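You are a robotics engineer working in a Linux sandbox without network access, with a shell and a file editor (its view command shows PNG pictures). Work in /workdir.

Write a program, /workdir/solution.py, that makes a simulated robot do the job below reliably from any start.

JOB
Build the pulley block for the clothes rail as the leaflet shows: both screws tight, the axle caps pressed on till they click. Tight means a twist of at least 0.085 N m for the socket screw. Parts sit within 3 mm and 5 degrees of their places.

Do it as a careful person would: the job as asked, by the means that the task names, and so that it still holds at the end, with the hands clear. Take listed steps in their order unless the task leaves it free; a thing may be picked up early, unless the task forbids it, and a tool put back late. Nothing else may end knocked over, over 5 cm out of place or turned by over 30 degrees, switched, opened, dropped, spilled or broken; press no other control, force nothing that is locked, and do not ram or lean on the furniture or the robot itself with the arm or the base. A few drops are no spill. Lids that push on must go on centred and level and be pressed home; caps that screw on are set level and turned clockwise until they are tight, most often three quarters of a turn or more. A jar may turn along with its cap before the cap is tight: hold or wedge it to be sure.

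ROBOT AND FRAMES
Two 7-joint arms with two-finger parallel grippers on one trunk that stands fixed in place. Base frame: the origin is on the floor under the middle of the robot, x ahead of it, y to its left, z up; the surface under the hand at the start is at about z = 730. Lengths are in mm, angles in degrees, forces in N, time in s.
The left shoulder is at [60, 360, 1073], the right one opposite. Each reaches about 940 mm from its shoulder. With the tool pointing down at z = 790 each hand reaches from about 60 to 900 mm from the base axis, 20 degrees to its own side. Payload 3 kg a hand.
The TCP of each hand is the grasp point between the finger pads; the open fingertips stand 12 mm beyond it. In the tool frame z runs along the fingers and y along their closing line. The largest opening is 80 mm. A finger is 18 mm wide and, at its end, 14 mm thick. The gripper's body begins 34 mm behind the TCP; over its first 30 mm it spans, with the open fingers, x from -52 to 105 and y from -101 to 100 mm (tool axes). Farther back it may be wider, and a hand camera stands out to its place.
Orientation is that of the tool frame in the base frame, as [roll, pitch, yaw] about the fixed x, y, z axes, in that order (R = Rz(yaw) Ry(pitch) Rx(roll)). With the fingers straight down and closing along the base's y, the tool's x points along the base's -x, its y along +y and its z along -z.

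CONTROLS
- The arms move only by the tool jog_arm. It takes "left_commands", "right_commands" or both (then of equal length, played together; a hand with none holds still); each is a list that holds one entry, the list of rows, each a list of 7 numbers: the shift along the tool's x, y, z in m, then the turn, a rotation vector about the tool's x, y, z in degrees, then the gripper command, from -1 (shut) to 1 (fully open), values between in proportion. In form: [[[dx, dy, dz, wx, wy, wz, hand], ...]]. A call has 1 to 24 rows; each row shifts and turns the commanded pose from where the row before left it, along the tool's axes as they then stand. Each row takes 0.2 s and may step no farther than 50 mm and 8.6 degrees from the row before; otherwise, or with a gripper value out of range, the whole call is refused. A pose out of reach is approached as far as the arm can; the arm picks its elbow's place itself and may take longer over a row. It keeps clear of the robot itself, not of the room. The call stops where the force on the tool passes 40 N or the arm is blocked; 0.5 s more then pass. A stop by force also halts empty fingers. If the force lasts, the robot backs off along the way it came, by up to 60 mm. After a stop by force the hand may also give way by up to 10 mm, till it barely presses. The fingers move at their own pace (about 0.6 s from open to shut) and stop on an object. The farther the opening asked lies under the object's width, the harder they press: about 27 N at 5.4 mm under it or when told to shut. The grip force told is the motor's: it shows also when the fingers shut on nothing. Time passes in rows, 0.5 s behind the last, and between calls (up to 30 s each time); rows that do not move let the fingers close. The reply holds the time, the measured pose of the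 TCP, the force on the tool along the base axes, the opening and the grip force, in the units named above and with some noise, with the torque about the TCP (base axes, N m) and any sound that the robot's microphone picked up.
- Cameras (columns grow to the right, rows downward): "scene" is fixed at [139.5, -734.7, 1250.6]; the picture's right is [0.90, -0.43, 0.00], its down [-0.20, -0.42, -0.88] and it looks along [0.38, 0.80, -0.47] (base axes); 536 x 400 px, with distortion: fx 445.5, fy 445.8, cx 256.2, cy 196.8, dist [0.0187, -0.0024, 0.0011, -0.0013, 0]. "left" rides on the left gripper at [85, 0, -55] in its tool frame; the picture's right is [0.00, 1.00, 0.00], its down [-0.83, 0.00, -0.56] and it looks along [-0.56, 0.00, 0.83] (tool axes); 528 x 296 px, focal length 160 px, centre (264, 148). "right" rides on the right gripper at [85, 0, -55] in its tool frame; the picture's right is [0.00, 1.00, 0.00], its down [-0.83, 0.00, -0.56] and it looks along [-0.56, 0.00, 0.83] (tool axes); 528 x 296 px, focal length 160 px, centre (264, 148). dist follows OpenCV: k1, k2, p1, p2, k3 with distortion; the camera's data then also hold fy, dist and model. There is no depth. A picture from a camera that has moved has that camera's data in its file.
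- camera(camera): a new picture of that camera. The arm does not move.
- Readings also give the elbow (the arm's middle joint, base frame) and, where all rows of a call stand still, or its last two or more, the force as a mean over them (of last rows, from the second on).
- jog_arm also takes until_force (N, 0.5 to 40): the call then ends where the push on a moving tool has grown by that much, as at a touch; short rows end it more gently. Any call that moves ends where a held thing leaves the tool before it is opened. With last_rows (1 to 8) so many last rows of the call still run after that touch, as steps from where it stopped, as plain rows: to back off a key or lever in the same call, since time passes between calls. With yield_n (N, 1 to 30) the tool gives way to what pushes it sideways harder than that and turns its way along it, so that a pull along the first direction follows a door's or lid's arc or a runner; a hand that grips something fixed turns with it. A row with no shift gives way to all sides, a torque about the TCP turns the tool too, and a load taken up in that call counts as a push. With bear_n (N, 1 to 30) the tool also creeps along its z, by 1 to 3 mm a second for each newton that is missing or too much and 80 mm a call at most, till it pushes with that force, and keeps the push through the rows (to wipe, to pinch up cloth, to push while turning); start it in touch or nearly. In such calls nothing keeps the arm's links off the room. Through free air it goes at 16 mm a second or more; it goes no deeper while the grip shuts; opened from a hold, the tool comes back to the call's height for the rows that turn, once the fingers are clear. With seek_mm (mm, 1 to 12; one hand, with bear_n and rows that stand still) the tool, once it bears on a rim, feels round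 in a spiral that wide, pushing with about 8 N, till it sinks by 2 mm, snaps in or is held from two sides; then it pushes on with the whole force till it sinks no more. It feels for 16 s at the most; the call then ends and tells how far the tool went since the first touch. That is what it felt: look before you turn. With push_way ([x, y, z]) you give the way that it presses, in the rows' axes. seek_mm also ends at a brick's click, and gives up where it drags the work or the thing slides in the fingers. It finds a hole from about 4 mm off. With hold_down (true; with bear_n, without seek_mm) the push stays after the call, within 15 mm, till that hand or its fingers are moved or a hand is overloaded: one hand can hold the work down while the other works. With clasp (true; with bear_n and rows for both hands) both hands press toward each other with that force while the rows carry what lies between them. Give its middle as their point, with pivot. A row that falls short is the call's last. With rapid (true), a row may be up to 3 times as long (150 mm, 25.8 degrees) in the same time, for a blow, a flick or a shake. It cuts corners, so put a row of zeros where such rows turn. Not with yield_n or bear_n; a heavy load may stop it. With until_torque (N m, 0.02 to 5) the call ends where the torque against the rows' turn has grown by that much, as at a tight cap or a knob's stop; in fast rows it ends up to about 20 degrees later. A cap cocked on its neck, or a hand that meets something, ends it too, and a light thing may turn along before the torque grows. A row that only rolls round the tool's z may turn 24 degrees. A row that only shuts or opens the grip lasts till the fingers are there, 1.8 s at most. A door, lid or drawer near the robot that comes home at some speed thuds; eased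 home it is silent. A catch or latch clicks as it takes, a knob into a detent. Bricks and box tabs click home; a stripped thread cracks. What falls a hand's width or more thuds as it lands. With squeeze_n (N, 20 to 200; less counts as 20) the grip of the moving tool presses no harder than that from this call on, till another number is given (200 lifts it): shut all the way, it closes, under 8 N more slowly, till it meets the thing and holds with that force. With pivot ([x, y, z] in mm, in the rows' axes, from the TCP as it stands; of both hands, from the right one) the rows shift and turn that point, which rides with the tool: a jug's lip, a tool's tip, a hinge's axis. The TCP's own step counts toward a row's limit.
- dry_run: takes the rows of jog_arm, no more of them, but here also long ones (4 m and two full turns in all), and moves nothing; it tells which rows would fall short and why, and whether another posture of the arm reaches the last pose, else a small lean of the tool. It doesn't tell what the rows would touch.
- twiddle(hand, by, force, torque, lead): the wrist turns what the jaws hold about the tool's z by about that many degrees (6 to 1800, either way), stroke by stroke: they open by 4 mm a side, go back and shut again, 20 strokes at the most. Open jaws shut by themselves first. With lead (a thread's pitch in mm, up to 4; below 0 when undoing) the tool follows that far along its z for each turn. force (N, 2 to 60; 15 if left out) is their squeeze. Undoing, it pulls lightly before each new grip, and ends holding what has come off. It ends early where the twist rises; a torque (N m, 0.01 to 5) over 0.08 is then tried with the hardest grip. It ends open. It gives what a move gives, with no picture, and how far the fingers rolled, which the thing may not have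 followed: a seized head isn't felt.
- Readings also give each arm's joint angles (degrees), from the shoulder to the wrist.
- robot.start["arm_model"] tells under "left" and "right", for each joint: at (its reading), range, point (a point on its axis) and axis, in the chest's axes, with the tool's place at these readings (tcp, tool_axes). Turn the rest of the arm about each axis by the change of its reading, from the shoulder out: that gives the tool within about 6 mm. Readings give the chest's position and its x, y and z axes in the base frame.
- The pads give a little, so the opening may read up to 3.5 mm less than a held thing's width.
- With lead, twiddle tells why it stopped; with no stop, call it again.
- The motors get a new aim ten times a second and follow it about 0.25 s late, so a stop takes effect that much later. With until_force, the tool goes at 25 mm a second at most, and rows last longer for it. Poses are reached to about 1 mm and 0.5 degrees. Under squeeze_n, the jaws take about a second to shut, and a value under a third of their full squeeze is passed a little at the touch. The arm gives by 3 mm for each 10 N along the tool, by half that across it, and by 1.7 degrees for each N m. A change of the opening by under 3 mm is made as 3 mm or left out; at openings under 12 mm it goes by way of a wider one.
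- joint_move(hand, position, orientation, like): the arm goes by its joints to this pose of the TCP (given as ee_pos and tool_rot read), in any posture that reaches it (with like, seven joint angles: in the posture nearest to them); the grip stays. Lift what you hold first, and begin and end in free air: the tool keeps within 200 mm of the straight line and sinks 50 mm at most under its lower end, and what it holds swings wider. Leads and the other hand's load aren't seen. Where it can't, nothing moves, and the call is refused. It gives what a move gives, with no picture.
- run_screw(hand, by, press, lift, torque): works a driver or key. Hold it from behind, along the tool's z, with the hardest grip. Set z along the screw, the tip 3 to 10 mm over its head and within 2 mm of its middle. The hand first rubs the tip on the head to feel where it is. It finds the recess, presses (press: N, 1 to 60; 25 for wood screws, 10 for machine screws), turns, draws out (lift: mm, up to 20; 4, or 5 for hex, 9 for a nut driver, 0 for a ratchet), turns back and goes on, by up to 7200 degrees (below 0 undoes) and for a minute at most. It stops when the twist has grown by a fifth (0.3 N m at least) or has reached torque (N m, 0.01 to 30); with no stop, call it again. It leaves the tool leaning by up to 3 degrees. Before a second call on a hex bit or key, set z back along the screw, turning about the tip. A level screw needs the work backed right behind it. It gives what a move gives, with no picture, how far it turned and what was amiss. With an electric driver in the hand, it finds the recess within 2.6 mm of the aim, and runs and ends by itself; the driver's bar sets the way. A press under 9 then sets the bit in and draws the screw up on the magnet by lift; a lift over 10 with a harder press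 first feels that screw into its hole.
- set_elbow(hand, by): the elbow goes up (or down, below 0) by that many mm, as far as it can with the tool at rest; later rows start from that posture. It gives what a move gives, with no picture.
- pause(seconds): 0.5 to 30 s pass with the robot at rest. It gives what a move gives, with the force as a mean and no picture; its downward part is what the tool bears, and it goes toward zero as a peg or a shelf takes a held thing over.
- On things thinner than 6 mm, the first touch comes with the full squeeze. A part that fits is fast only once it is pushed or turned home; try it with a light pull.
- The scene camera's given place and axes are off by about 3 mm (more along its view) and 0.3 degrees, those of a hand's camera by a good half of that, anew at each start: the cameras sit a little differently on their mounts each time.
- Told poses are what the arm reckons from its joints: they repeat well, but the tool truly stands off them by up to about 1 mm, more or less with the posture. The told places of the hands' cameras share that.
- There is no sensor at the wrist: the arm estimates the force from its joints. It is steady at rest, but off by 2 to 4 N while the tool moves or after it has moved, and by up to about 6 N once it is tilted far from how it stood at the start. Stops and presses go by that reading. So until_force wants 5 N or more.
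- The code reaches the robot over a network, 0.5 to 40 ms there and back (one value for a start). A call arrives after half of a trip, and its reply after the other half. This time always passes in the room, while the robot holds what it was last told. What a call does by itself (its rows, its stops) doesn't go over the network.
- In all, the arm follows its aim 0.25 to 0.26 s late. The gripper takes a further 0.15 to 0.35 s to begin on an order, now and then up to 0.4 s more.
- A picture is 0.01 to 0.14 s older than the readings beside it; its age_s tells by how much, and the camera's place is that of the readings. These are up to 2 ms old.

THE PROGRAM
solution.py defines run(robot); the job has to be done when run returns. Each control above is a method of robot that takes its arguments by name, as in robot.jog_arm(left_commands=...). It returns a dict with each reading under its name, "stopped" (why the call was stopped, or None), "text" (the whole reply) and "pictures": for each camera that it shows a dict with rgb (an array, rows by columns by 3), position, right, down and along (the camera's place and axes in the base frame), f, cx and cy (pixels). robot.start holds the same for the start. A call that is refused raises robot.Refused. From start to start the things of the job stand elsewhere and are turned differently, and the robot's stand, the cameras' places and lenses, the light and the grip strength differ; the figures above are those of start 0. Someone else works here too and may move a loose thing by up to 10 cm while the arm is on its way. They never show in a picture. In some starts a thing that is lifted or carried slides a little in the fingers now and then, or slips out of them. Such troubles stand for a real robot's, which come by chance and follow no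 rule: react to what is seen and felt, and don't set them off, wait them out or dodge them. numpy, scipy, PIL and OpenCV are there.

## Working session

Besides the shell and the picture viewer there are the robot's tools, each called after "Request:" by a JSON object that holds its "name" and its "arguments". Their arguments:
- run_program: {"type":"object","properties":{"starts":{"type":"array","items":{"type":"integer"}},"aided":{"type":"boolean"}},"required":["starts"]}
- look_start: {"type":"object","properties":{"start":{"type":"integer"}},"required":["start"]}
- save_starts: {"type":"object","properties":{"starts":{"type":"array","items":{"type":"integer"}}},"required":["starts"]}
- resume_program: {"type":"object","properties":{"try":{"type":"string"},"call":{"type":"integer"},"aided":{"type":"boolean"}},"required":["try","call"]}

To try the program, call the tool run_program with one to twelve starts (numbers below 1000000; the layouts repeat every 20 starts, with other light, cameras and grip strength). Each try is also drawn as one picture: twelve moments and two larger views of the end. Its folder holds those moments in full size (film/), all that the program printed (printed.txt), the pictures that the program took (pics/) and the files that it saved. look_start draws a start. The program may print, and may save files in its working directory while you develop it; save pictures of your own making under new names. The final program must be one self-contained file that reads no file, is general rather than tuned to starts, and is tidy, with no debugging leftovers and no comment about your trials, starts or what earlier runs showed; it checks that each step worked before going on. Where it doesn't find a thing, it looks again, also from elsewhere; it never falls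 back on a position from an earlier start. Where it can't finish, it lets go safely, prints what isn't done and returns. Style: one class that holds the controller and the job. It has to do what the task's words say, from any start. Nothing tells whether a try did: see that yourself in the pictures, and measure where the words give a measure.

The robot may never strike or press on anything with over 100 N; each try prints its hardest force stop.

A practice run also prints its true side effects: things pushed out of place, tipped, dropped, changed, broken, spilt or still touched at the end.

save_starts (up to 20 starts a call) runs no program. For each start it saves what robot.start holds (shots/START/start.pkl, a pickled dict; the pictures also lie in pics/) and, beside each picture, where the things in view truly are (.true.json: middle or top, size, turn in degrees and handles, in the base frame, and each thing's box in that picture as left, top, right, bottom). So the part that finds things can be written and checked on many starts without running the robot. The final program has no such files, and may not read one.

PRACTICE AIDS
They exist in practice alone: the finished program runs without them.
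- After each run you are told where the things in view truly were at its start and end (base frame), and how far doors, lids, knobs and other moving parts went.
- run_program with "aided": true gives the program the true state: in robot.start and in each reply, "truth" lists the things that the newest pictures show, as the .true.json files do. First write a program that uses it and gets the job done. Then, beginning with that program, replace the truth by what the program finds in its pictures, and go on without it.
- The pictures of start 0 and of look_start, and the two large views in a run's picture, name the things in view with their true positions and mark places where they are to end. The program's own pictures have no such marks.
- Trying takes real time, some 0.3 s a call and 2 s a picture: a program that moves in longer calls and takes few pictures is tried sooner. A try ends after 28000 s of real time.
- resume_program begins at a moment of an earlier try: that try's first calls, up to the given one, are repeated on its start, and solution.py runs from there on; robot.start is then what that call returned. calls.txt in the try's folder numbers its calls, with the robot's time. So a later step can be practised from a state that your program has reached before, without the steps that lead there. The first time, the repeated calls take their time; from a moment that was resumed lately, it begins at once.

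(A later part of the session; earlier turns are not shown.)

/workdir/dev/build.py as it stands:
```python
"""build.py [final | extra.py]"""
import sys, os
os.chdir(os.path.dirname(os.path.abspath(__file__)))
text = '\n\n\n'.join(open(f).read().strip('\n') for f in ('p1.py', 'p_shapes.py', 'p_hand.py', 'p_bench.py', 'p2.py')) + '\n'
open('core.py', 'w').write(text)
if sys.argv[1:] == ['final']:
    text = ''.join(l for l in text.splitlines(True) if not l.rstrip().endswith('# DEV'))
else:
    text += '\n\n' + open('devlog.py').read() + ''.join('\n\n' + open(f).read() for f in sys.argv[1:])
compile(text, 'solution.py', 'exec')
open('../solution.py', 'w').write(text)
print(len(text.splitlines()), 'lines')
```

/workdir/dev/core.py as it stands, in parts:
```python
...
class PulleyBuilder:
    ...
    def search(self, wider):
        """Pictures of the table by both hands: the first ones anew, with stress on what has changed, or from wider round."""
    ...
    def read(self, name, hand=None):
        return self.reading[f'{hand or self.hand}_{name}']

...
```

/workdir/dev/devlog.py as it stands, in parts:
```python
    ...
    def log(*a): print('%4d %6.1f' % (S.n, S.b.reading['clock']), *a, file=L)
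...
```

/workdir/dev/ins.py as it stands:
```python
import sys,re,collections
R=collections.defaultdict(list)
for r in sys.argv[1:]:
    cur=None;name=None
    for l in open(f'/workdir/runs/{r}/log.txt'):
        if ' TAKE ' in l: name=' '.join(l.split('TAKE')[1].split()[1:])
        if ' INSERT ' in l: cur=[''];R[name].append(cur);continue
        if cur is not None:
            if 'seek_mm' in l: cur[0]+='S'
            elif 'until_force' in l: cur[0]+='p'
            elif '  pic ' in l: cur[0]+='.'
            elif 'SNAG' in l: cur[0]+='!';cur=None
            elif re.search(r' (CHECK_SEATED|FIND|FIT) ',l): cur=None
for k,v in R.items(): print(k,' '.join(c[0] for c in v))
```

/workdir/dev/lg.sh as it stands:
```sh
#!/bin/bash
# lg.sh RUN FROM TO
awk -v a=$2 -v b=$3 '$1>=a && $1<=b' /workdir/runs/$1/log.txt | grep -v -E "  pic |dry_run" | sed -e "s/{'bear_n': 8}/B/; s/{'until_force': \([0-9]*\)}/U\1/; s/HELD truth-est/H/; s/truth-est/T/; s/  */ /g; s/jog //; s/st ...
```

```bash
cd /workdir; python3 dev/ins.py $(ls runs | grep ^014); echo; python3 dev/ins.py $(ls runs | grep ^017); for r in $(ls runs | grep -E "^01[47]"); do echo == $r; cat runs/$r/printed.txt | cut -c1-200; tail -1 runs/$r/log.txt; done
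```

```text
axle p p p p p p p p p pp p p ! p p p
flanged bush p p p p p p p p p p p p p p
large sheave p pp p p p p p
small sheave pp ppSp pp p p p pp
hanging eye p ppSp p p pp ! ppSp ppSp! ppSp
spacer p ppSp p ppSp ppSp! ppSp ppSp ppSp
upper cheek p p p ppSp! ppSp! ppSp! ppSp p p p
socket screw p ppSp! ppSp ppSp! ppSp ppSp ppSp! ppSp ppSp! ppSp ppSp! ppSp ppSp p ppSp! ppSp! ppSp p p p ppSp! ppSp! ppSp p p
hex screwdriver ppSp! ppSp! ppSp! ppSp p p p p
axle cap p p p p p ppSp pp p

axle .p .p .p .p .p .pp .p .p .p .p
flanged bush .p .p .p .p .p .p .p .p .p .p
large sheave .p .p .p .p .pp
small sheave .p .p .pp .p .pp
hanging eye .ppSp .p .ppSp! .p .p .ppSp
spacer .pp .ppSp .p .pp .p
upper cheek .p .p .p .p .p
socket screw .pppp.pppp.pppp.pppp! .pppp.pppp.pppp.pppp! .pppp.pp .pppp.pppppppppppppppp! .pppp.pppp.pppp.pppp! .pppp.pppp.pppp.pppp! .ppp .pppp.pppp.p .pppp .p .pppp.pppp.pppp.pppp! .p
hex screwdriver .pppp.pppp.pppp.pppp! .pppp.pppp.pppp.pppp! .pppp.pppp.pppp.pppp!
== 014_start60
Trying to insert a screw: the socket screw stays 33 mm above its seat
Trying to insert a screw: the socket screw stays 21 mm above its seat
Trying to tighten a screw: the screw is not tight yet
Trying to put the screwdriver back: the hex screwdriver stays 43 mm above its seat
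Trying to put the screwdriver back: the hex screwdriver stays 43 mm above its seat
Trying to put the screwdriver back: the hex screwdriver stays 42 mm above its seat
Trying to put the screwdriver back: the hex screwdriver is not in its seat
Not done: put the screwdriver back; set an axle cap on; press an axle cap home; set an axle cap on; press an axle cap home
 403  815.0 END cpu 41
== 014_start62
Trying to insert a screw: the socket screw stays 21 mm above its seat
Trying to insert a screw: the socket screw stays 32 mm above its seat
Trying to insert a screw: the socket screw stays 33 mm above its seat
Trying to insert a screw: the socket screw is not to be found
Not done: insert a screw; run a screw in; insert a screw; run a screw in; tighten a screw; tighten a screw; put the screwdriver back; set an axle cap on; press an axle cap home; set an axle cap on; pr
 345  609.8 END cpu 47
== 014_start64
The pulley block is built.
 339  622.5 END cpu 34
== 014_start65
Trying to find the bench and the parts: the right hand did not get through
Trying to find the bench and the parts: the pictures of the cheeks do not agree
Trying to find the bench and the parts: the pictures of the cheeks do not agree
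Trying to find the bench and the parts: the pictures of the cheeks do not agree
Not done: find the bench and the parts; fit the axle; fit the axle; fit the flanged bush; fit the flanged bush; fit the large sheave; fit the small sheave; fit the hanging eye; fit the spacer; fit the
  57   84.2 END cpu 5
== 014_start67
Trying to fit the upper cheek: the upper cheek stays 4 mm above its seat
Trying to fit the upper cheek: the upper cheek stays 3 mm above its seat
Trying to fit the upper cheek: the upper cheek stays 3 mm above its seat
Trying to insert a screw: the socket screw stays 34 mm above its seat
Trying to insert a screw: the socket screw stays 19 mm above its seat
The pulley block is built.
 392  819.4 END cpu 43
== 014_start69
Trying to fit the spacer: the spacer stays 7 mm above its seat
Trying to tighten a screw: the hex screwdriver slipped from the fingers
Trying to tighten a screw: the hex screwdriver is not to be found
The pulley block is built.
 450  810.3 END cpu 58
== 014_start72
Trying to fit the hanging eye: the hanging eye slipped from the fingers
Trying to fit the hanging eye: the hand met something on its way down
Trying to insert a screw: the socket screw stays 21 mm above its seat
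Trying to insert a screw: the socket screw stays 17 mm above its seat
Trying to insert a screw: the hand finds no room at the socket screw
Trying to insert a screw: the hand finds no room at the socket screw
Not done: insert a screw; run a screw in; insert a screw; run a screw in; tighten a screw; tighten a screw; put the screwdriver back; set an axle cap on; press an axle cap home; set an axle cap on; pr
 248  428.6 END cpu 40
== 014_start77
Trying to fit the axle: the axle slipped from the fingers
Trying to fit the axle: the hand finds no room at the axle
Trying to fit the axle: the hand finds no room at the axle
Trying to fit the hanging eye: the hanging eye stays 3 mm above its seat
The pulley block is built.
 444  814.9 END cpu 52
== 017_start100
Trying to insert a screw: the socket screw does not go into its seat
Trying to insert a screw: the socket screw does not go into its seat
Trying to insert a screw: the hand finds no room at the socket screw
Trying to insert a screw: the hand finds no room at the socket screw
Not done: insert a screw; run a screw in; insert a screw; run a screw in; tighten a screw; tighten a screw; put the screwdriver back; set an axle cap on; press an axle cap home; set an axle cap on; pr
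 431  555.6 END cpu 54
== 017_start104
Trying to insert a screw: the socket screw does not go into its seat
Trying to insert a screw: the socket screw does not go into its seat
Trying to insert a screw: the socket screw does not go into its seat
Trying to insert a screw: the hand finds no room at the socket screw
Not done: insert a screw; run a screw in; insert a screw; run a screw in; tighten a screw; tighten a screw; put the screwdriver back; set an axle cap on; press an axle cap home; set an axle cap on; pr
 451  593.4 END cpu 38
== 017_start109
Trying to fit the hanging eye: the hanging eye does not go into its seat
Trying to tighten a screw: the driver missed the socket
Trying to tighten a screw: the screw is not tight yet
Trying to tighten a screw: the screw is not tight yet
Trying to tighten a screw: the screw is not tight yet
Trying to put down what the hand holds: the hex screwdriver does not go into its seat
Trying to put down what the hand holds: the hex screwdriver does not go into its seat
Trying to put down what the hand holds: the hex screwdriver does not go into its seat
Not done: tighten a screw; tighten a screw; put the screwdriver back; set an axle cap on; press an axle cap home; set an axle cap on; press an axle cap home
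 634  910.5 END cpu 39
== 017_start112
Trying to insert a screw: the socket screw is not in its seat
Trying to insert a screw: the hand finds no room at the socket screw
Trying to insert a screw: the hand finds no room at the socket screw
Trying to insert a screw: the hand finds no room at the socket screw
Not done: insert a screw; run a screw in; tighten a screw; tighten a screw; put the screwdriver back; set an axle cap on; press an axle cap home; set an axle cap on; press an axle cap home
 334  535.4 END cpu 57
== 017_start117
Trying to fit the hanging eye: the hanging eye is not in its seat
Trying to insert a screw: the socket screw does not go into its seat
Trying to insert a screw: the hand finds no room at the socket screw
Trying to insert a screw: the hand finds no room at the socket screw
Trying to insert a screw: the hand finds no room at the socket screw
Not done: insert a screw; run a screw in; insert a screw; run a screw in; tighten a screw; tighten a screw; put the screwdriver back; set an axle cap on; press an axle cap home; set an axle cap on; pr
 361  500.2 END cpu 47
```

```bash
cd /workdir; for r in $(ls runs | grep -E "^017"); do echo == $r; grep -n -E " FIT | RUN_IN|TIGHTEN|COVER" runs/$r/log.txt | awk '{printf "%s:%s%s ", $2,$4,$6}' | cut -c1-600; echo; n=$(grep -E " FIT .*socket" runs/$r/log.txt | head -1 | awk '{print $1}'); dev/lg.sh $r $n $((n+24)) 150 | grep -E "host|sight|U6|w [0-9]\.[0-9] *$" | head -8; done
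```

```text
== 017_start100
37:FITaxle 55:FITaxle 73:FITflanged 91:FITflanged 113:FITlarge 133:FITsmall 151:FIThanging 178:FITspacer 205:COVER 205:FITupper 224:FITsocket 294:FITsocket 353:FITsocket 399:FITsocket 

 234 328.9 r 2 [493.4 -164.8 795.1] [75.1 0.1 0.4] F [-1.7, -1.2, 0.2] w 8.7 
 237 332.8 sight socket screw tip [-2.9 -0.1 -0.1] lean 3.5 share 0.40 T [2.4 0.1 -0.4] tilt 3 yaw -89
 237 332.8 host [0.2 0.4 0.2]
 239 335.3 r 16 U6 [475.4 71. 833. ] [74.7 -0.9 -3.3] F [-0.4, 1.7, 0.3] w 8.7 H [2.4 -0.3 0.4] tilt 6 yaw -90 STOP
 242 337.8 r 13 U6 [474.2 71.3 833. ] [75.3 -0.9 -3.3] F [-0.4, 0.5, -0.1] w 8.7 H [2.6 -0.6 0.4] tilt 6 yaw -89 STOP
 245 340.5 r 13 U6 [474.1 70.4 832.6] [75.3 -0.4 -3.3] F [-0.3, 0.4, -0.1] w 8.7 H [1.8 -0.4 0.8] tilt 5 yaw -88 STOP
 248 343.0 r 13 U6 [474.8 72.2 832.7] [75.3 -0.9 -3.8] F [0.3, -0.5, -2.0] w 8.7 H [0.8 -0.4 0.7] tilt 5 yaw -88 STOP
== 017_start104
29:FITaxle 47:FITaxle 65:FITflanged 84:FITflanged 104:FITlarge 128:FITsmall 146:FIThanging 164:FITspacer 203:COVER 203:FITupper 223:FITsocket 297:FITsocket 357:FITsocket 416:FITsocket 

 233 358.3 r 2 [596.3 -265.9 796.2] [59.9 0.2 0.1] F [0.7, 1.4, 2.4] w 8.6 
 236 361.9 sight socket screw tip [1.8 -0.6 -0.1] lean 1.2 share 0.49 T [-2. 1.1 0.3] tilt 2 yaw -90
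 236 361.9 host [0.2 0.4 -0.1]
 238 364.5 r 16 U6 [575.9 -28.9 834.2] [59.9 0.9 1. ] F [0.5, 0.5, 1.4] w 8.6 H [-2.5 0.7 -0.1] tilt 4 yaw -90 STOP
 241 367.0 r 13 U6 [575.1 -29.4 834.1] [59.9 0.4 1. ] F [0.7, 1.8, 1.1] w 8.6 H [-1.9 0.9 0. ] tilt 3 yaw -90 STOP
 244 369.6 r 13 U6 [575.9 -30.1 834. ] [59.9 0.9 1. ] F [1.4, 1.4, 1.1] w 8.6 H [-2.5 0.9 0.1] tilt 4 yaw -90 STOP
 247 372.1 r 13 U6 [576.2 -27.7 834.2] [59.4 0.9 1.5] F [0.6, 1.0, 0.7] w 8.6 H [-2.6 0.3 -0.1] tilt 5 yaw -91 STOP
== 017_start109
29:FITaxle 47:FITaxle 68:FITflanged 89:FITflanged 106:FITlarge 130:FITsmall 152:FIThanging 188:FIThanging 211:FITspacer 230:COVER 230:FITupper 249:FITsocket 274:RUN_IN(0, 289:FITsocket 338:RUN_IN(0, 353:TIGHTEN(0, 377:TIGHTEN(0, 400:TIGHTEN(0, 424:TIGHTEN(0, 

 259 391.1 r 2 [593.7 -264.2 795.8] [60. 0.2 0.1] F [0.5, -0.5, 1.3] w 8.4 
 262 394.8 sight socket screw tip [-0.7 -0.6 0. ] lean 0.9 share 0.58 T [1.2 -0.3 -0.6] tilt 2 yaw -75
 262 394.8 host [0.1 1. 0.4]
 264 397.3 r 16 U6 [575.3 -28.6 833.6] [75. -0.9 -0.3] F [1.0, -2.0, 0.3] w 8.4 H [0.9 0.2 0.2] tilt 2 yaw -75 STOP
 267 399.8 r 13 U6 [573.1 -27.7 833.7] [75.5 -0.9 -0.3] F [1.0, -1.2, 0.5] w 8.4 H [1.1 0.3 0.1] tilt 1 yaw -74 STOP
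 270 404.6 r 13 U6 [575.4 -29.1 799.1] [75.5 -0.9 -0.3] F [0.5, -1.5, -0.2] w 8.4 H [0.8 -0.3 -0.3] tilt 0 yaw -74 STOP
== 017_start112
30:FITaxle 48:FITaxle 66:FITflanged 84:FITflanged 116:FITlarge 134:FITsmall 152:FIThanging 173:FITspacer 193:COVER 193:FITupper 212:FITsocket 239:RUN_IN(0, 254:FITsocket 296:FITsocket 300:FITsocket 305:FITsocket 

 221 319.8 r 2 [546. -214.7 796.4] [74.9 0.1 -0.2] F [-0.4, 0.6, -0.5] w 8.9 
 224 323.6 sight socket screw tip [2. -0.7 -0.2] lean 2.4 share 0.46 T [-1.4 0.5 0.6] tilt 1 yaw -90
 224 323.6 host [-0.5 -0.3 0.1]
 226 326.0 r 16 U6 [525.4 20.5 834.1] [75.4 -0. 2. ] F [-0.6, -1.0, 1.3] w 8.6 H [-1.5 0. 0.5] tilt 3 yaw -89 STOP
 229 328.7 r 13 U6 [525.2 20.7 834.2] [74.9 -0. 2. ] F [-0.8, -0.8, 1.6] w 8.6 H [-2.3 -0.2 0.4] tilt 3 yaw -89 STOP
 232 331.2 r 13 U6 [524.8 19.5 834.3] [74.9 0.5 2.5] F [-0.5, -0.6, 1.1] w 8.6 H [-1.6 -0.8 0.3] tilt 4 yaw -89 STOP
 235 335.9 r 13 U6 [526.5 21. 799.7] [74.9 -0. 1.9] F [-1.0, -1.0, -0.1] w 8.6 H [-0.7 -0.5 0.9] tilt 1 yaw -87 STOP
== 017_start117
29:FITaxle 47:FITaxle 64:FITflanged 82:FITflanged 107:FITlarge 149:FITsmall 171:FIThanging 199:FIThanging 203:FITspacer 226:COVER 226:FITupper 246:FITsocket 315:FITsocket 326:FITsocket 330:FITsocket 

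 255 367.2 r 2 [494.5 -215.1 796.2] [74.8 -0. -0.1] F [-0.7, -0.3, 1.8] w 8.8 
 258 370.8 sight socket screw tip [1.6 -0.9 0.1] lean 2.6 share 0.54 T [-0.7 -0.2 0.1] tilt 1 yaw -90
 258 370.8 host [-0.4 -0.1 0.1]
 260 373.3 r 16 U6 [475.1 21.2 833.7] [74.8 -0.8 2.6] F [-1.3, -0.7, 2.2] w 8.8 H [-0.8 0.3 0.6] tilt 2 yaw -90 STOP
 263 375.9 r 13 U6 [474.3 20.2 833.6] [75.3 -0.3 2.4] F [0.2, 0.7, 1.8] w 8.8 H [-1. -0.4 0.7] tilt 3 yaw -89 STOP
 266 378.5 r 13 U6 [474.9 19.2 833.7] [74.8 -0.8 2.6] F [-0.7, 0.7, 0.9] w 8.8 H [-1.6 -0.7 0.6] tilt 4 yaw -89 STOP
 269 381.0 r 13 U6 [475.6 21. 833.5] [74.8 -0.5 2. ] F [-1.0, 0.4, 1.3] w 8.8 H [-1.5 -1.3 0.8] tilt 4 yaw -88 STOP
```

```bash
cd /workdir; ls runs/017_start112 runs/017_start112/pics | head -20; head -5 runs/017_start112/calls.txt | cut -c1-200; n=$(grep -E " FIT .*socket" runs/017_start112/log.txt | sed -n 2p | awk '{print $1}'); dev/lg.sh 017_start112 $((n+8)) $((n+50)) 190
```

```text
runs/017_start112:
calls.txt
crops0.jpg
crops1.jpg
crops2.jpg
film
film.png
log.txt
pics
pics.pkl
printed.txt
solution.py

runs/017_start112/pics:
000_left.json
000_left.png
000_right.json
000_right.png
000_scene.json
000_scene.png
1 3.5 s jog_arm
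2 4.3 s jog_arm
3 6.6 s jog_arm
4 6.6 s camera
5 10.5 s jog_arm
 262 413.4 confirm 1 socket screw [496.2 -215.8 768.9] moved [0.3 -0.9 -0.1] share 0.46 merit 1.8 T [-1.2 0.8 0.1] tilt 0 yaw -90
 262 413.4 confirm 3 socket screw [496. -214.9 768.8] moved [0. -0. -0.1] share 0.54 merit 4.8 T [-1. -0.1 0.2] tilt 0 yaw -90
 263 415.0 r 5 U7 [496.5 -215.5 796. ] [75.2 0.1 0.3] F [-1.3, -0.6, 1.3] w 24.0 
 264 416.3 r 2 [496.4 -215.4 796. ] [75.2 0.1 -0.2] F [-1.0, -0.7, 0.7] w 8.9 
 264 416.3 ways 760 ('cost 0', ([75., -0., 0.]), ([75., -0., 0.]), 'lean 0')
 264 416.3 INSERT right 
 264 416.3 SIGHT right 
 265 417.0 r 1 [495.6 -215.7 823.2] [75.2 0.1 -0.2] F [0.8, 0.1, -2.0] w 8.9 H [-0.8 -0.7 -0.1] tilt 2 yaw -90 
 266 418.9 r 7 [526.1 -116.4 844.4] [74.8 -0.3 -0.1] F [-0.9, -1.2, -0.9] w 8.9 H [-1.3 -0.2 0.7] tilt 2 yaw -90 
 267 418.9 sight socket screw tip [1.2 -0.8 -0.1] lean 1.2 share 0.53 T [-2.1 0.3 0.8] tilt 2 yaw -90
 267 418.9 host [-0.5 0.5 -0.8]
 268 419.7 r 1 [525. -115.7 844.5] [74.2 -0.3 0.9] F [-0.5, -1.1, -1.9] w 8.9 H [-1.6 0.5 -0.3] tilt 3 yaw -91 
 269 423.7 r 16 U6 [524.6 -115.4 799.4] [74.3 -0.3 0.8] F [-1.3, -1.0, -0.3] w 8.6 H [-1.2 -0.8 -0.2] tilt 0 yaw -89 STOP
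 270 425.0 r 2 [524.6 -115.4 799.3] [74.3 -0.3 0.8] F [-1.5, -1.1, -0.2] w 18.7 
 270 425.0 CHECK_SEATED right socket screw (0, -65, 772.5)
 271 425.8 r 1 [524.8 -116.1 823.4] [74.3 -0.3 0.8] F [-0.9, -0.3, -1.8] w 18.7 
 272 426.9 r 3 [524.6 -115.4 824.5] [74.3 -0.3 0.8] F [-1.7, -0.4, -1.6] w 18.7 
 273 426.9 confirm 1 socket screw [524.9 -115. 772.5] moved [-0.9 0.9 -0. ] share 0.41 merit 1.0 T [-0.9 -1. -0.5] tilt 0 yaw -89
 273 426.9 FIND right socket screw
 274 428.3 r 4 [535.5 -81.4 825.8] [72.8 0.1 0.3] F [-0.4, -1.5, -1.5] w 18.7 
 276 431.2 r 12 [495.9 -96.1 826. ] [147.6 -0.4 -0.2] F [-0.1, -0.5, -1.1] w 18.7 
 277 431.2 confirm 2 socket screw [525.6 -115.8 772.4] moved [-0.2 0.1 -0.1] share 0.37 merit 1.0 T [-1.6 -0.2 -0.4] tilt 0 yaw -89
 277 431.2 recognise 2 socket screw [517.6 -124.8 773.7] moved lean 35 share 0.27 merit -0.4 [(87, -1.6), (87, -1.6), (87, -1.7)] T [6.4 8.8 -1.7] tilt 0 yaw -89
 277 431.2 recognise 2 socket screw [533.6 132. 746.1] moved lean 87 share 0.10 merit -2.1 [(87, -2.1), (87, -2.1), (87, -2.2)] T [-7.6 -112. 20.9] tilt 0 yaw 96
 277 431.2 recognise 2 socket screw [478.8 175.9 746.1] moved lean 87 share 0.03 merit -1.9 [(87, -2.0), (87, -2.0), (87, -2.1)] T [47.2 -155.9 20.9] tilt 0 yaw 96
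 277 431.2 recognise 2 socket screw [534.4 165. 746.1] moved lean 87 share 0.01 merit -2.6 [(87, -2.6), (87, -2.6), (87, -2.7)] T [-8.4 -145. 20.9] tilt 0 yaw 96
 277 431.2 recognise 2 socket screw [497.9 173. 746.1] moved lean 87 share 0.04 merit -1.8 [(87, -1.8), (87, -1.9), (87, -2.0)] T [28.1 -153. 20.9] tilt 0 yaw 96
 277 431.2 recognise 2 socket screw [659.8 -93.3 741.1] moved lean 68 share 0.22 merit -0.5 [(70, -0.6), (107, -1.3), (87, -1.5)] T [-135.8 -22.7 30.9] tilt 0 yaw -89
 277 431.2 recognise 2 socket screw [558. 192.9 746.1] moved lean 87 share 0.03 merit -2.5 [(87, -2.5), (87, -2.6), (87, -2.6)] T [-32. -172.9 20.9] tilt 0 yaw 96
 277 431.2 SEARCH right 
 278 435.8 r 1 [495.7 -96.3 832.6] [147.6 -0.4 -0.2] F [-1.7, -1.3, -2.2] w 18.7 
 279 440.6 r 21 [483.8 -389.1 959.4] [-0.2 0.2 0.3] F [-0.2, 0.9, -0.6] w 18.7 
 281 442.7 r 8 [594.1 -248.5 950.8] [-0.3 -0. -0.1] F [-1.7, -0.7, -1.1] w 18.7 
 283 445.1 r 9 [393.5 -220.6 949.8] [-0.3 -0. -0.1] F [0.7, -0.3, -1.2] w 18.7 
 285 445.9 r 1 [393.5 -220.8 956.7] [-0.3 -0. -0.1] F [-1.0, -0.2, -2.6] w 18.7 
 286 448.4 r 10 [329.8 -450.1 1000.1] [0. -0.1 -0. ] F [-0.5, 1.9, -1.3] w 18.7 
 287 450.9 l 10 [483.6 290.5 959.7] [0.1 -0.1 -0.2] F [1.2, -2.5, -0.4] w 48.7 
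 289 453.1 l 8 [592.9 150.6 950. ] [0.2 0.1 0. ] F [0.8, -4.6, -0.3] w 48.7 
 291 455.6 l 9 [393.5 120.7 949.6] [0.1 0.1 0. ] F [0.5, -1.2, 0.3] w 48.7 
 292 455.6 recognise 2 socket screw [520.4 -128.4 788.1] moved lean 87 share 0.34 merit 0.6 [(87, 0.4), (104, 0.3), (104, 0.3)] T [3.6 12.4 -16.1] tilt 0 yaw -89
 292 455.6 recognise 2 socket screw [520.3 -124.8 779.6] moved lean 107 share 0.41 merit 1.1 [(102, 0.7), (36, 0.6), (87, 0.4)] T [3.7 8.8 -7.6] tilt 0 yaw -89
 292 455.6 recognise 2 socket screw [604.5 -268.9 758.4] moved lean 53 share 0.32 merit 0.2 [(58, -0.0), (38, -0.1), (87, -0.2)] T [-80.5 152.9 13.6] tilt 0 yaw -89
 292 455.6 recognise 2 socket screw [515.4 55.9 761.8] moved lean 40 share 0.54 merit 2.4 [(53, 2.1), (47, 1.9), (87, 1.9)] T [10.6 -35.9 5.2] tilt 0 yaw 96
 292 455.6 recognise 2 socket screw [553.5 -104.1 775.5] moved lean 54 share 0.31 merit 0.1 [(68, -0.0), (41, -0.1), (87, -0.1)] T [-29.5 -11.9 -3.5] tilt 0 yaw -89
 292 455.6 recognise 2 socket screw [503.9 30.3 771.5] moved lean 52 share 0.60 merit 2.9 [(66, 2.4), (39, 1.6), (87, 1.3)] T [22.1 -10.3 -4.5] tilt 0 yaw 96
 293 462.4 l 9 [538.5 25.6 824.9] [-6.7 -0.2 0.2] F [0.5, -3.3, -1.3] w 48.7 
 295 465.4 l 12 [508.9 -4.8 824.7] [-81.6 0.2 -0. ] F [1.2, -2.7, -3.1] w 48.7 
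 296 465.4 recognise 2 socket screw [501. 29.9 761.5] moved lean 127 share 0.48 merit 2.6 [(102, 2.3), (87, 2.1), (68, 1.8)] T [25. -9.9 5.5] tilt 0 yaw 96
 296 465.4 SNAG RuntimeError('the socket screw is not in its seat')
 296 465.4 FIT left socket screw (0, -65, 772.5)
 296 465.4 FIND left socket screw
 297 468.5 l 4 [496.7 -5.3 815. ] [-96.7 -0.3 -0.1] F [-0.2, -1.9, 1.8] w 48.7 
 299 471.8 l 14 [536.1 26. 817.4] [-7.1 -0.2 -0.1] F [1.5, -3.3, 0.8] w 48.7 
 300 471.8 recognise 2 socket screw [502.9 28.2 768.8] moved lean 53 share 0.46 merit 2.3 [(131, 2.2), (87, 2.1), (101, 1.8)] T [23.1 -8.2 -1.8] tilt 0 yaw 96
 300 471.8 TAKE left socket screw 
 300 471.8 ways 0 []
 300 471.8 SNAG RuntimeError('the hand finds no room at the socket screw')
 300 471.8 FIT left socket screw (0, -65, 772.5)
 300 471.8 FIND left socket screw
 301 474.4 l 1 [535.9 26. 822.6] [-7.1 -0.2 -0.2] F [-0.3, -0.4, -0.5] w 48.7 
 302 475.5 l 3 [537.3 24.3 822.4] [-7.1 -0.2 -0.1] F [-0.8, -2.0, -0.8] w 48.7 
 304 478.9 l 14 [498.4 -7.2 822.5] [-96.8 0.2 0.2] F [0.3, -1.7, 0.6] w 48.7 
```

```bash
cd /workdir; for r in runs/01[1-7]*; do [ -f $r/log.txt ] && grep -B3 "slipped from" $r/log.txt | grep -v "  pic" | sed -e "s/  */ /g; s/F \[.*\] Mz [-0-9.]*//" | cut -c1-260 | sed "s|^|$(basename $r) |"; done; cat dev/t_sup.py | head -40; cd dev; python3 build.py >/dev/null; python3 t_tip.py "socket screw" 4 017_start100 017_start104 017_start109 017_start112 017_start117
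```

```text
014_start69  284 523.8 jog r 2 [ 640.2 -353.9 858.5] [67.3 0.2 0. ]  w 25.2 
014_start69  284 523.8 ways 800 ('cost 1', array([67.5, 0. , 0. ]), array([67.5, 0. , 0. ]), 'lean 0')
014_start69  285 524.9 jog r 2 [ 640.2 -353.8 912.9] [67.3 0.2 0. ]  w 0.0 HELD truth-est [ -0.3 -1.4 -54. ] tilt 0 yaw -109 stopped in row 2 (right hand): the held thing left the tool; the commanded pose is now the measured one
014_start69  285 524.9 SNAG RuntimeError('the hex screwdriver slipped from the fingers')
014_start72  140 226.6 INSERT right 
014_start72  141 227.6 jog r 2 [ 390.8 -158.4 795.6] [-65.9 0. 0.1]  w 30.0 HELD truth-est [-0.4 0.1 -0.2] tilt 0 yaw 113 
014_start72  142 229.6 jog r 22 [440.6 -92.5 795.6] [-8.7 0.3 0.3]  w 0.0 HELD truth-est [-15.5 -22.1 -32.1] tilt 0 yaw 156 stopped in row 8 (right hand): the held thing left the tool; the commanded pose is now the measured one
014_start72  142 229.6 SNAG RuntimeError('the hanging eye slipped from the fingers')
014_start77  38 70.5 INSERT left 
014_start77  39 71.2 jog l 1 [448.9 115.8 812.5] [-75. -0. -0.3]  w 9.1 HELD truth-est [ 0.2 -0.8 -0. ] tilt 0 yaw -90 
014_start77  40 72.4 jog l 7 [472.3 -10. 811.7] [-74.9 0.6 -0.1]  w 0.0 HELD truth-est [ 34.8 107.9 -49.2] tilt 90 yaw 57 stopped in row 5 (left hand): the held thing left the tool; the commanded pose is now the measured one
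014_start77  40 72.4 SNAG RuntimeError('the axle slipped from the fingers')
import core
from rp import *
import re,sys,os
def cases():
    C=[]
    for r in [f'014_start{s}' for s in (60,62,64,67,69,72,77)]:
        P=pics(r); ks=list(P); L=open(f'../runs/{r}/log.txt').read().split('\n'); done=set()
        for i,l in enumerate(L):
            m=re.match(r' *(\d+) +\S+ +(recognise|confirm) 2 (\D+) \[',l)
            if not m or (m[1] in done) or 'pic' not in L[i-1]: continue
            done.add(m[1]); n=int(m[1]); k=[x for x in ks if x<=n][-2:]; p=P[k[1]]
            if p['tool'][2,3]>940: continue
            body=BODY[m[3]]; near=carry(p['tool'],(35,0,0)); near[2]=750
            T=[t for t in p['truth'] if t['name']==body.name and np.linalg.norm((t['centre']-near)[:2])<40]
            C.append((r,k,body.name,T[0] if T else None,near))
    return C
def support(thr,tang):
    def edge_support(views, body, place, shifts=np.zeros((1, 3)), reach=1.0, terrain=None):
        shown, length = np.zeros(len(shifts)), np.zeros(len(shifts))
        for view in views:
            to_view = np.linalg.inv(view.camera)
            edges = drawn_edges(view, body, to_view @ place, terrain)
            spots = pixels(view, carry(to_view, carry(place, edges.points) + shifts[:, None]))
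            def contrast(step):
                first, second = sample(view.image, spots+step), sample(view.image, spots-step)
                return (((first - second) / (first + second + 20)) ** 2).sum(-1)
            step=reach*edges.normals
            across=contrast(step); along=contrast(step[:,::-1]*[1,-1])*tang
            support = np.maximum(across-along,0) / (across+along + thr ** 2 * reach)
            if view.colours:
                support *= 0.5 + 0.5 * np.maximum(*(sample(view.colours[body.colour], spots+s*step) for s in (1,-1)))
            weights = edges.weights * (sample(view.clear, spots) > 0.99)
            shown += (support * weights).sum(1); length += weights.sum(1)
        return shown / (length + 10), length
    return edge_support
C=cases(); print(len(C))
thr,tang=float(sys.argv[1]),float(sys.argv[2]); core.edge_support=support(thr,tang)
out={}; cache={}; rng=np.random.default_rng(0)
for r,k,name,T,near in C:
    if r not in cache: cache={r:pics(r)}
100 237 tip [-0.8 -1. ] 0.64 tilt 3 T(tool) [-0.2 -0.9  0.5]
100 252 tip [0.8 0.8] 0.60 tilt 4 T(tool) [ 0.3  0.  -1.1]
100 267 tip [1.2 0.8] 0.61 tilt 7 T(tool) [ 1.2  0.5 -0.7]
100 282 tip [3.4 0.8] 0.61 tilt 8 T(tool) [ 1.6  0.1 -0.5]
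104 236 tip [-0.2  0.4] 0.57 tilt 2 T(tool) [-0.1  0.9 -0.2]
104 251 tip [1.4 0.4] 0.52 tilt 5 T(tool) [ 0.8  0.5 -0.1]
104 300 tip [6.2 0.2] 0.53 tilt 7 T(tool) [ 1.8  1.  -0.2]
104 315 tip [8.6 0.6] 0.48 tilt 7 T(tool) [ 2.5  1.  -0.6]
109 262 tip [-1.4 -0.2] 0.63 tilt 2 T(tool) [ 0.3 -0.8  0.6]
109 302 tip [-1.6  0.2] 0.59 tilt 1 T(tool) [-0.3 -0.4 -0.3]
109 317 tip [0.6 1.2] 0.51 tilt 4 T(tool) [0.5 0.5 0.2]
109 332 tip [7.4 0. ] 0.62 tilt 5 T(tool) [ 1.7  0.3 -0.4]
112 224 tip [-0.2  0.2] 0.61 tilt 1 T(tool) [ 0.1  0.3 -0.4]
112 267 tip [-1.8  1.6] 0.46 tilt 2 T(tool) [ 0.5  1.2 -0.7]
117 258 tip [0.  0.2] 0.56 tilt 1 T(tool) [ 0.6 -0.2 -0.1]
117 273 tip [1.4 0.6] 0.43 tilt 5 T(tool) [ 1.6  0.4 -0.6]
117 288 tip [ 8.6 -0.8] 0.39 tilt 11 T(tool) [ 4.7  0.4 -1.1]
117 303 tip [9.8 0.4] 0.39 tilt 18 T(tool) [ 6.6  0.4 -2.7]
```

```bash
cd /workdir; python3 - <<'E'
import re,glob,collections
R=collections.defaultdict(list)
for f in sorted(glob.glob('runs/01[47]_*/log.txt')):
    L=open(f).read().split('\n')
    for i,l in enumerate(L):
        if 'CHECK_SEATED' in l:
            for m in L[i:i+7]:
                k=re.search(r'confirm 1 (\D+) \[.*moved \[(.*?)\].*share (\S+)',m)
                if k:
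                    d=sum(float(x)**2 for x in k[2].split())**.5
                    R[k[1]].append('%s/%.1f'%(k[3][1:],d)); break
for k,v in R.items(): print(k,' '.join(v))
E
n=$(grep -E " FIT .*hanging" runs/017_start117/log.txt | head -1 | awk '{print $1}'); dev/lg.sh 017_start117 $((n+8)) $((n+32)) 170;  n=$(grep -E " FIT .*hanging" runs/017_start109/log.txt | head -1 | awk '{print $1}'); dev/lg.sh 017_start109 $((n+10)) $((n+58)) 150 | grep -v -E "recognise|FIND|ways"
```

```text
axle .81/0.2 .79/0.1 .82/1.1 .84/1.0 .76/0.6 .83/0.9 .70/0.9 .77/0.4 .78/0.6 .82/1.0 .80/0.9 .84/0.9 .83/0.9 .82/0.8 .82/0.7 .83/1.1 .79/0.1 .82/0.6 .77/0.5 .81/0.7 .81/0.5 .83/0.3 .79/0.7 .83/0.7
flanged bush .76/0.7 .80/1.3 .76/1.0 .81/0.9 .67/0.5 .79/0.7 .77/0.3 .74/0.7 .80/0.8 .81/0.6 .78/0.2 .78/0.6 .83/0.4 .82/0.9 .77/0.9 .74/1.6 .57/1.1 .81/0.5 .79/1.2 .79/1.3 .80/0.5 .79/0.7 .71/1.1 .70/1.8
large sheave .62/0.4 .65/1.0 .66/1.0 .56/0.4 .67/0.6 .64/0.4 .61/0.7 .68/0.4 .69/1.6 .68/1.7 .57/1.2 .67/1.6
small sheave .63/1.0 .67/1.2 .69/1.1 .62/0.5 .66/1.3 .71/1.1 .70/0.4 .72/0.9 .67/0.8 .69/1.2 .65/1.1 .65/1.4
hanging eye .71/2.0 .65/1.4 .60/1.3 .70/1.4 .65/1.0 .64/1.3 .75/2.5 .73/1.6 .63/0.8 .72/1.1 .66/0.5 .67/1.6
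spacer .70/0.5 .67/1.6 .72/1.4 .51/2.3 .81/1.6 .74/1.5 .75/1.8 .75/1.7 .74/1.5 .84/0.3 .65/0.5 .66/1.6
upper cheek .54/0.8 .58/1.6 .68/0.5 .53/1.8 .60/0.6 .58/1.3 .51/1.5 .52/0.6 .57/0.9 .62/1.1 .54/0.7 .50/0.4
socket screw .51/1.7 .51/1.0 .45/0.1 .54/1.0 .50/0.5 .44/0.1 .52/1.0 .50/0.7 .39/1.2 .43/1.3 .57/0.9 .50/1.2 .45/0.4 .41/1.3
hex screwdriver .07/6.0 .55/0.7 .53/1.0 .50/2.8 .48/0.9
axle cap .56/0.9 .54/0.6 .60/0.6 .56/0.7 .57/0.5 .52/0.8 .51/0.3 .51/0.7
 179 269.0 r 6 U7 [277.3 -28.4 765. ] [88.3 0.1 0.1] F [0.1, 1.4, 2.2] w 44.2 
 180 270.5 r 2 [277.4 -28.5 765. ] [88.3 0.1 0.1] F [0.0, 1.1, 2.0] w 29.8 
 180 270.5 ways 11 ('cost 1', ([88.3, -0. , 0. ]), ([89.8, -0. , 0. ]), 'lean 0')
 180 270.5 INSERT right 
 180 270.5 SIGHT right 
 181 271.5 r 2 [277.4 -28.5 796.3] [88.3 0.1 0.1] F [-0.2, 0.2, 0.2] w 29.8 H [0.2 -1.3 -0.9] tilt 0 yaw -92 
 182 274.2 r 11 [474.7 21.4 803. ] [89.6 0.3 -0. ] F [0.2, -0.4, 0.1] w 29.8 H [-0.8 -1.2 -0.5] tilt 0 yaw -90 
 183 274.2 sight hanging eye tip [-0.5 -0.2 -0.2] lean 0.4 share 0.62 T [-0.3 -0.8 -0.5] tilt 0 yaw -90
 183 274.2 host [-0.5 -0.2 0.3]
 184 275.0 r 1 [474.5 21.6 803.9] [90.1 0.8 -0.1] F [-0.1, -0.5, 0.0] w 29.8 H [0.1 -0.9 -1.3] tilt 1 yaw -90 
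 185 277.7 r 11 U6 [475.3 20.8 776.8] [90.1 0.8 -0.1] F [-0.6, -0.7, 2.1] w 29.8 H [0.3 -0.1 -1.2] tilt 1 yaw -90 STOP
 186 278.4 r 1 [475.3 20.8 776.8] [90.1 0.8 -0.1] F [-0.7, -0.6, 1.9] w 29.8 H [0.3 -0.1 -1.2] tilt 1 yaw -90 
 187 279.6 r 3 U9 [475.1 21.3 776.3] [90.1 0.8 -0.1] F [-0.9, -0.3, 1.0] w 29.8 H [0.5 -0.6 -0.7] tilt 1 yaw -90 STOP
 188 290.0 r 3 {'bear_n': 10, 'seek_mm': 3, 'push_way': [-0.013962180339145274, 0.001745158238286769, 0.9999010010710564]} [473.8 19.7 773.3] [90.5 -0.2 -0.5] F [-0.5, 0.
 189 290.7 r 1 [474. 20. 773.3] [90. 0.5 -0.1] F [0.3, 0.5, 1.5] w 29.8 H [0.5 -0.4 -0.8] tilt 1 yaw -90 
 190 291.4 r 1 U9 [473.9 20. 773.2] [90.1 0.5 -0.2] F [1.3, -0.7, 5.4] w 29.8 H [0.6 -0.4 -0.7] tilt 1 yaw -90 
 191 293.1 r 2 [474. 20. 773.3] [90.1 0.6 -0.1] F [-0.7, -0.3, 1.0] w 39.9 
 191 293.1 CHECK_SEATED right hanging eye (0, 71, 761)
 192 293.9 r 1 [473.2 19.9 795.4] [90.1 0.6 -0.2] F [-1.0, 0.8, -1.1] w 39.9 
 193 295.0 r 3 [474. 20.4 798.3] [90.1 0.6 -0.1] F [-1.1, 0.4, -0.5] w 39.9 
 194 295.0 confirm 1 hanging eye [473.4 36. 761.3] moved [-1.4 -0.8 0.3] share 0.67 merit 6.6 T [0.6 -1. -0.3] tilt 0 yaw -90
 194 295.0 FIND right hanging eye
 195 295.8 r 1 [473.9 20.3 818.9] [90. 0.6 -0.1] F [-0.6, 0.9, 0.7] w 39.9 
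 196 297.1 r 4 [474.9 65.1 839. ] [88.6 0.4 0.2] F [0.2, -0.7, 2.3] w 39.9 
 198 300.1 r 12 [440. 40.4 839.5] [163.2 -0. -0. ] F [1.2, -1.6, 2.7] w 39.9 
 199 300.1 confirm 2 hanging eye [473.3 35.7 761.8] moved [-1.4 -1.2 0.8] share 0.77 merit 12.6 T [0.7 -0.7 -0.8] tilt 0 yaw -90
 199 300.1 recognise 2 hanging eye [473.7 35.1 763.8] moved share 0.77 merit 13.5 [(0, 6.1), (0, 5.9), (13, 5.2)] T [0.3 -0.1 -2.8] tilt 0 yaw -90
 199 300.1 SNAG RuntimeError('the hanging eye is not in its seat')
 199 300.1 FIT right hanging eye (0, 71, 761)
 199 300.1 FIND right hanging eye
 200 303.6 r 4 [444.1 48.6 841.6] [148.4 0. 0. ] F [0.1, -1.4, 0.9] w 39.9 
 202 306.6 r 12 [484.1 63.3 841.2] [73.3 -0. 0.2] F [-1.7, -0.5, -0.2] w 39.9 
 203 306.6 confirm 2 hanging eye [473.3 35.8 761.4] moved [-1.6 -1. 0.4] share 0.77 merit 12.4 T [0.7 -0.8 -0.4] tilt 0 yaw -90
 203 306.6 FIT right spacer (0, -65, 761)
 203 306.6 FIND right spacer
 162 250.5 r 6 U7 [494.8 -264.6 766.2] [38.3 9.8 -0.2] F [1.9, -0.6, -1.0] w 44.0 
 163 251.8 r 2 [494.8 -264.8 766.2] [38.3 9.8 -0.2] F [1.9, -0.6, -0.7] w 29.8 
 163 251.8 SET_DOWN right 
 164 252.7 r 2 [494.6 -265.1 797.7] [38.3 9.8 -0.2] F [3.1, -2.0, -4.1] w 29.8 H [0.1 0.4 0.1] tilt 0 yaw 38 
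 165 258.1 r 24 [444.6 -38.7 797.6] [173.7 9.6 0.1] F [0.3, -2.5, -0.5] w 29.8 H [-0.4 0.4 0.3] tilt 0 yaw 174 
 166 259.0 r 2 [444.6 -38.7 797.8] [174.2 9.6 0.1] F [-0.4, -2.3, -0.1] w 29.8 H [-0.4 0.2 0.1] tilt 0 yaw 174 
 167 262.1 r 11 U6 [443.7 -38.9 766. ] [174.2 9.7 0.1] F [-1.0, -0.7, 2.2] w 29.8 H [-0.5 0.4 -0.2] tilt 0 yaw 174 STOP
 168 263.4 r 2 [443.7 -38.9 766. ] [174.2 9.7 0.1] F [-0.8, -0.6, 1.8] w 39.8 
 169 264.1 r 1 [444.2 -39.4 792. ] [174.2 9.7 0.1] F [-0.8, -1.6, -0.8] w 39.8 
 170 265.6 r 5 [418.8 -36.1 830.4] [174.3 0. -0.1] F [1.8, -0.6, -0.9] w 39.8 
 172 269.0 r 14 [457.1 -5.1 830.5] [84.3 -0.1 0.2] F [0.7, -2.0, -1.1] w 39.8 
 173 269.0 TAKE right hanging eye 
 175 273.6 r 14 [442.4 -38.7 785.8] [-4.8 -0.2 0.1] F [-0.4, 0.8, 0.0] w 43.8 
 176 273.6 confirm 1 hanging eye [457.5 -39.6 753.6] moved [-0.3 0.4 0.3] share 0.74 merit 8.5 T [0.5 -0.4 -0.6] tilt 0 yaw 174
 176 273.6 confirm 3 hanging eye [457.8 -39.7 753.3] moved [-0. 0.2 -0. ] share 0.72 merit 14.8 T [0.2 -0.3 -0.3] tilt 0 yaw 174
 177 275.5 r 6 U7 [441.3 -38. 764.3] [-4.8 -0.2 0.1] F [1.5, -0.6, 1.0] w 43.8 
 178 276.8 r 2 [441.8 -38.3 764.3] [-4.7 0.1 -0.2] F [1.0, 0.3, -0.9] w 29.9 
 178 276.8 INSERT right 
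 178 276.8 SIGHT right 
 179 277.8 r 2 [441.7 -38.7 795.7] [-4.7 0.1 -0.2] F [1.4, 0.5, -3.6] w 29.9 H [0.3 0.1 0.3] tilt 0 yaw 174 
 180 282.1 r 19 [574.7 -29.3 802.3] [89.6 0.4 -0.1] F [0.0, -0.8, -1.1] w 29.9 H [0.2 0.3 -0.2] tilt 0 yaw -91 
 181 282.1 sight hanging eye tip [-1. 0.9 1.4] lean 1.6 share 0.71 T [1. -0.3 -2. ] tilt 0 yaw -91
 181 282.1 host [0.3 0.1 -0. ]
 182 282.9 r 1 [575.6 -30.1 803.2] [90.1 1.4 -1.2] F [0.3, -0.8, -1.6] w 29.9 H [1.1 -0.3 -1.6] tilt 2 yaw -91 
 183 285.6 r 12 U6 [574.3 -29.4 776.1] [90.1 1.4 -1.2] F [0.2, -1.7, -1.5] w 29.9 H [1.4 -0. -1.5] tilt 2 yaw -91 STOP
 184 286.4 r 1 [575.1 -29. 776.4] [89.6 1.4 -1.1] F [-0.2, -2.0, -0.8] w 29.9 H [1.4 -0.4 -1.8] tilt 2 yaw -91 
 185 287.6 r 3 U9 [575.8 -29.4 776. ] [89.6 1.4 -1.1] F [0.4, -1.8, -1.2] w 29.9 H [0.7 -0. -2.4] tilt 1 yaw -91 STOP
 186 295.2 r 3 {'bear_n': 10, 'seek_mm': 3, 'push_way': [-0.024432178152653156, 0.019191711766958025, 0.9995172569146422]} [573.7 -31.8 772.2] [91.1 0
 187 296.0 r 1 [573.7 -31.4 772.5] [90.1 1.2 -1.3] F [0.9, -0.7, -0.5] w 29.9 H [0.9 -0.1 -2. ] tilt 1 yaw -90 
 188 297.2 r 2 U9 [573.7 -31.4 772.5] [90.1 1.2 -1.3] F [0.3, -0.7, -1.0] w 29.9 H [0.9 -0.1 -2. ] tilt 1 yaw -90 STOP
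 188 297.2 SNAG RuntimeError('the hanging eye does not go into its seat')
 188 297.2 FIT right hanging eye (0, 71, 761)
 188 297.2 SET_DOWN right 
 189 298.0 r 1 [573.4 -31.6 801.4] [90.1 1.3 -1.2] F [0.6, -2.0, -2.4] w 29.8 H [1.3 0.2 -1.8] tilt 1 yaw -90 
 190 302.0 r 17 [465.5 -41. 795.6] [173.8 0. 0.4] F [1.6, -1.7, -1.1] w 29.8 H [0.1 1.1 -1.4] tilt 1 yaw -7 
 191 305.0 r 11 U6 [465.2 -40.3 764.7] [173.8 0. 0.4] F [1.0, -0.8, 1.1] w 29.9 H [0.4 0.4 -1.5] tilt 1 yaw -7 STOP
 192 306.1 r 2 [465.2 -40.3 764.7] [173.8 0. 0.4] F [1.1, -0.7, 0.8] w 39.8 
 193 306.8 r 1 [465.4 -40.9 789.2] [173.8 0.1 0.4] F [0.1, 0.0, -1.6] w 39.8 
 194 308.4 r 5 [421. -27.8 833.3] [159.4 -0.3 -0.4] F [2.9, -0.6, 0.1] w 39.8 
 196 311.7 r 14 [466.3 -8.2 833.2] [69.4 -0.3 0.1] F [-0.6, -1.6, -1.3] w 39.8 
 197 311.7 TAKE right hanging eye 
 199 316.8 r 16 [463.4 -40. 786.8] [173. -0.3 -0. ] F [0.0, 0.6, -1.0] w 43.9 
 200 316.8 confirm 1 hanging eye [447.7 -38.1 753.9] moved [0.5 0.1 0.4] share 0.71 merit 8.0 T [1.3 -0.9 -0.9] tilt 0 yaw -7
 200 316.8 confirm 3 hanging eye [447.3 -38. 753.7] moved [0.1 0.1 0.2] share 0.76 merit 16.0 T [1.7 -1. -0.7] tilt 0 yaw -7
 201 318.6 r 6 U7 [463.9 -40.3 764.1] [172.9 -0.3 -0. ] F [1.1, -0.7, -0.6] w 43.9 
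 202 320.4 r 2 [463.7 -40.1 764.2] [173. -0.2 -0. ] F [1.2, -0.9, -0.5] w 29.8 
 202 320.4 INSERT right 
 202 320.4 SIGHT right 
 203 321.4 r 2 [463.1 -39.7 795.7] [173. -0.2 -0. ] F [0.9, -1.7, -1.6] w 29.8 H [1.3 -0.3 -0. ] tilt 0 yaw -6 
 204 325.3 r 17 [574.2 -29.3 802.6] [90. -0.2 -0.2] F [0.0, -1.7, -1.6] w 29.8 H [-0.2 -1.3 -0.9] tilt 0 yaw -89 
 205 325.3 sight hanging eye tip [-1.1 0. -0. ] lean 1.4 share 0.75 T [0.8 -1. -1.3] tilt 0 yaw -89
 205 325.3 host [-1.2 -0.2 0.7]
 206 326.1 r 1 [574.4 -29.5 803. ] [90.5 1.2 -0.2] F [0.7, -0.7, -2.4] w 29.8 H [0.8 -1.6 -1.3] tilt 1 yaw -89 
 207 329.2 r 12 U6 [574.3 -28.6 772.9] [90.6 1.2 -0.2] F [0.8, -0.3, 1.0] w 29.8 H [0.9 -1.5 -1.2] tilt 1 yaw -89 STOP
 208 330.5 r 2 [574.3 -28.6 772.8] [90.6 1.2 -0.2] F [0.6, -0.2, 0.4] w 39.8 
 208 330.5 CHECK_SEATED right hanging eye (0, 71, 761)
 209 331.2 r 1 [574.3 -28.9 797.3] [90.5 1.2 -0.2] F [2.3, 0.3, -1.6] w 39.8 
 210 332.4 r 3 [574.2 -28.7 797.1] [90.6 1.2 -0.2] F [2.1, 0.5, -1.5] w 39.8 
```

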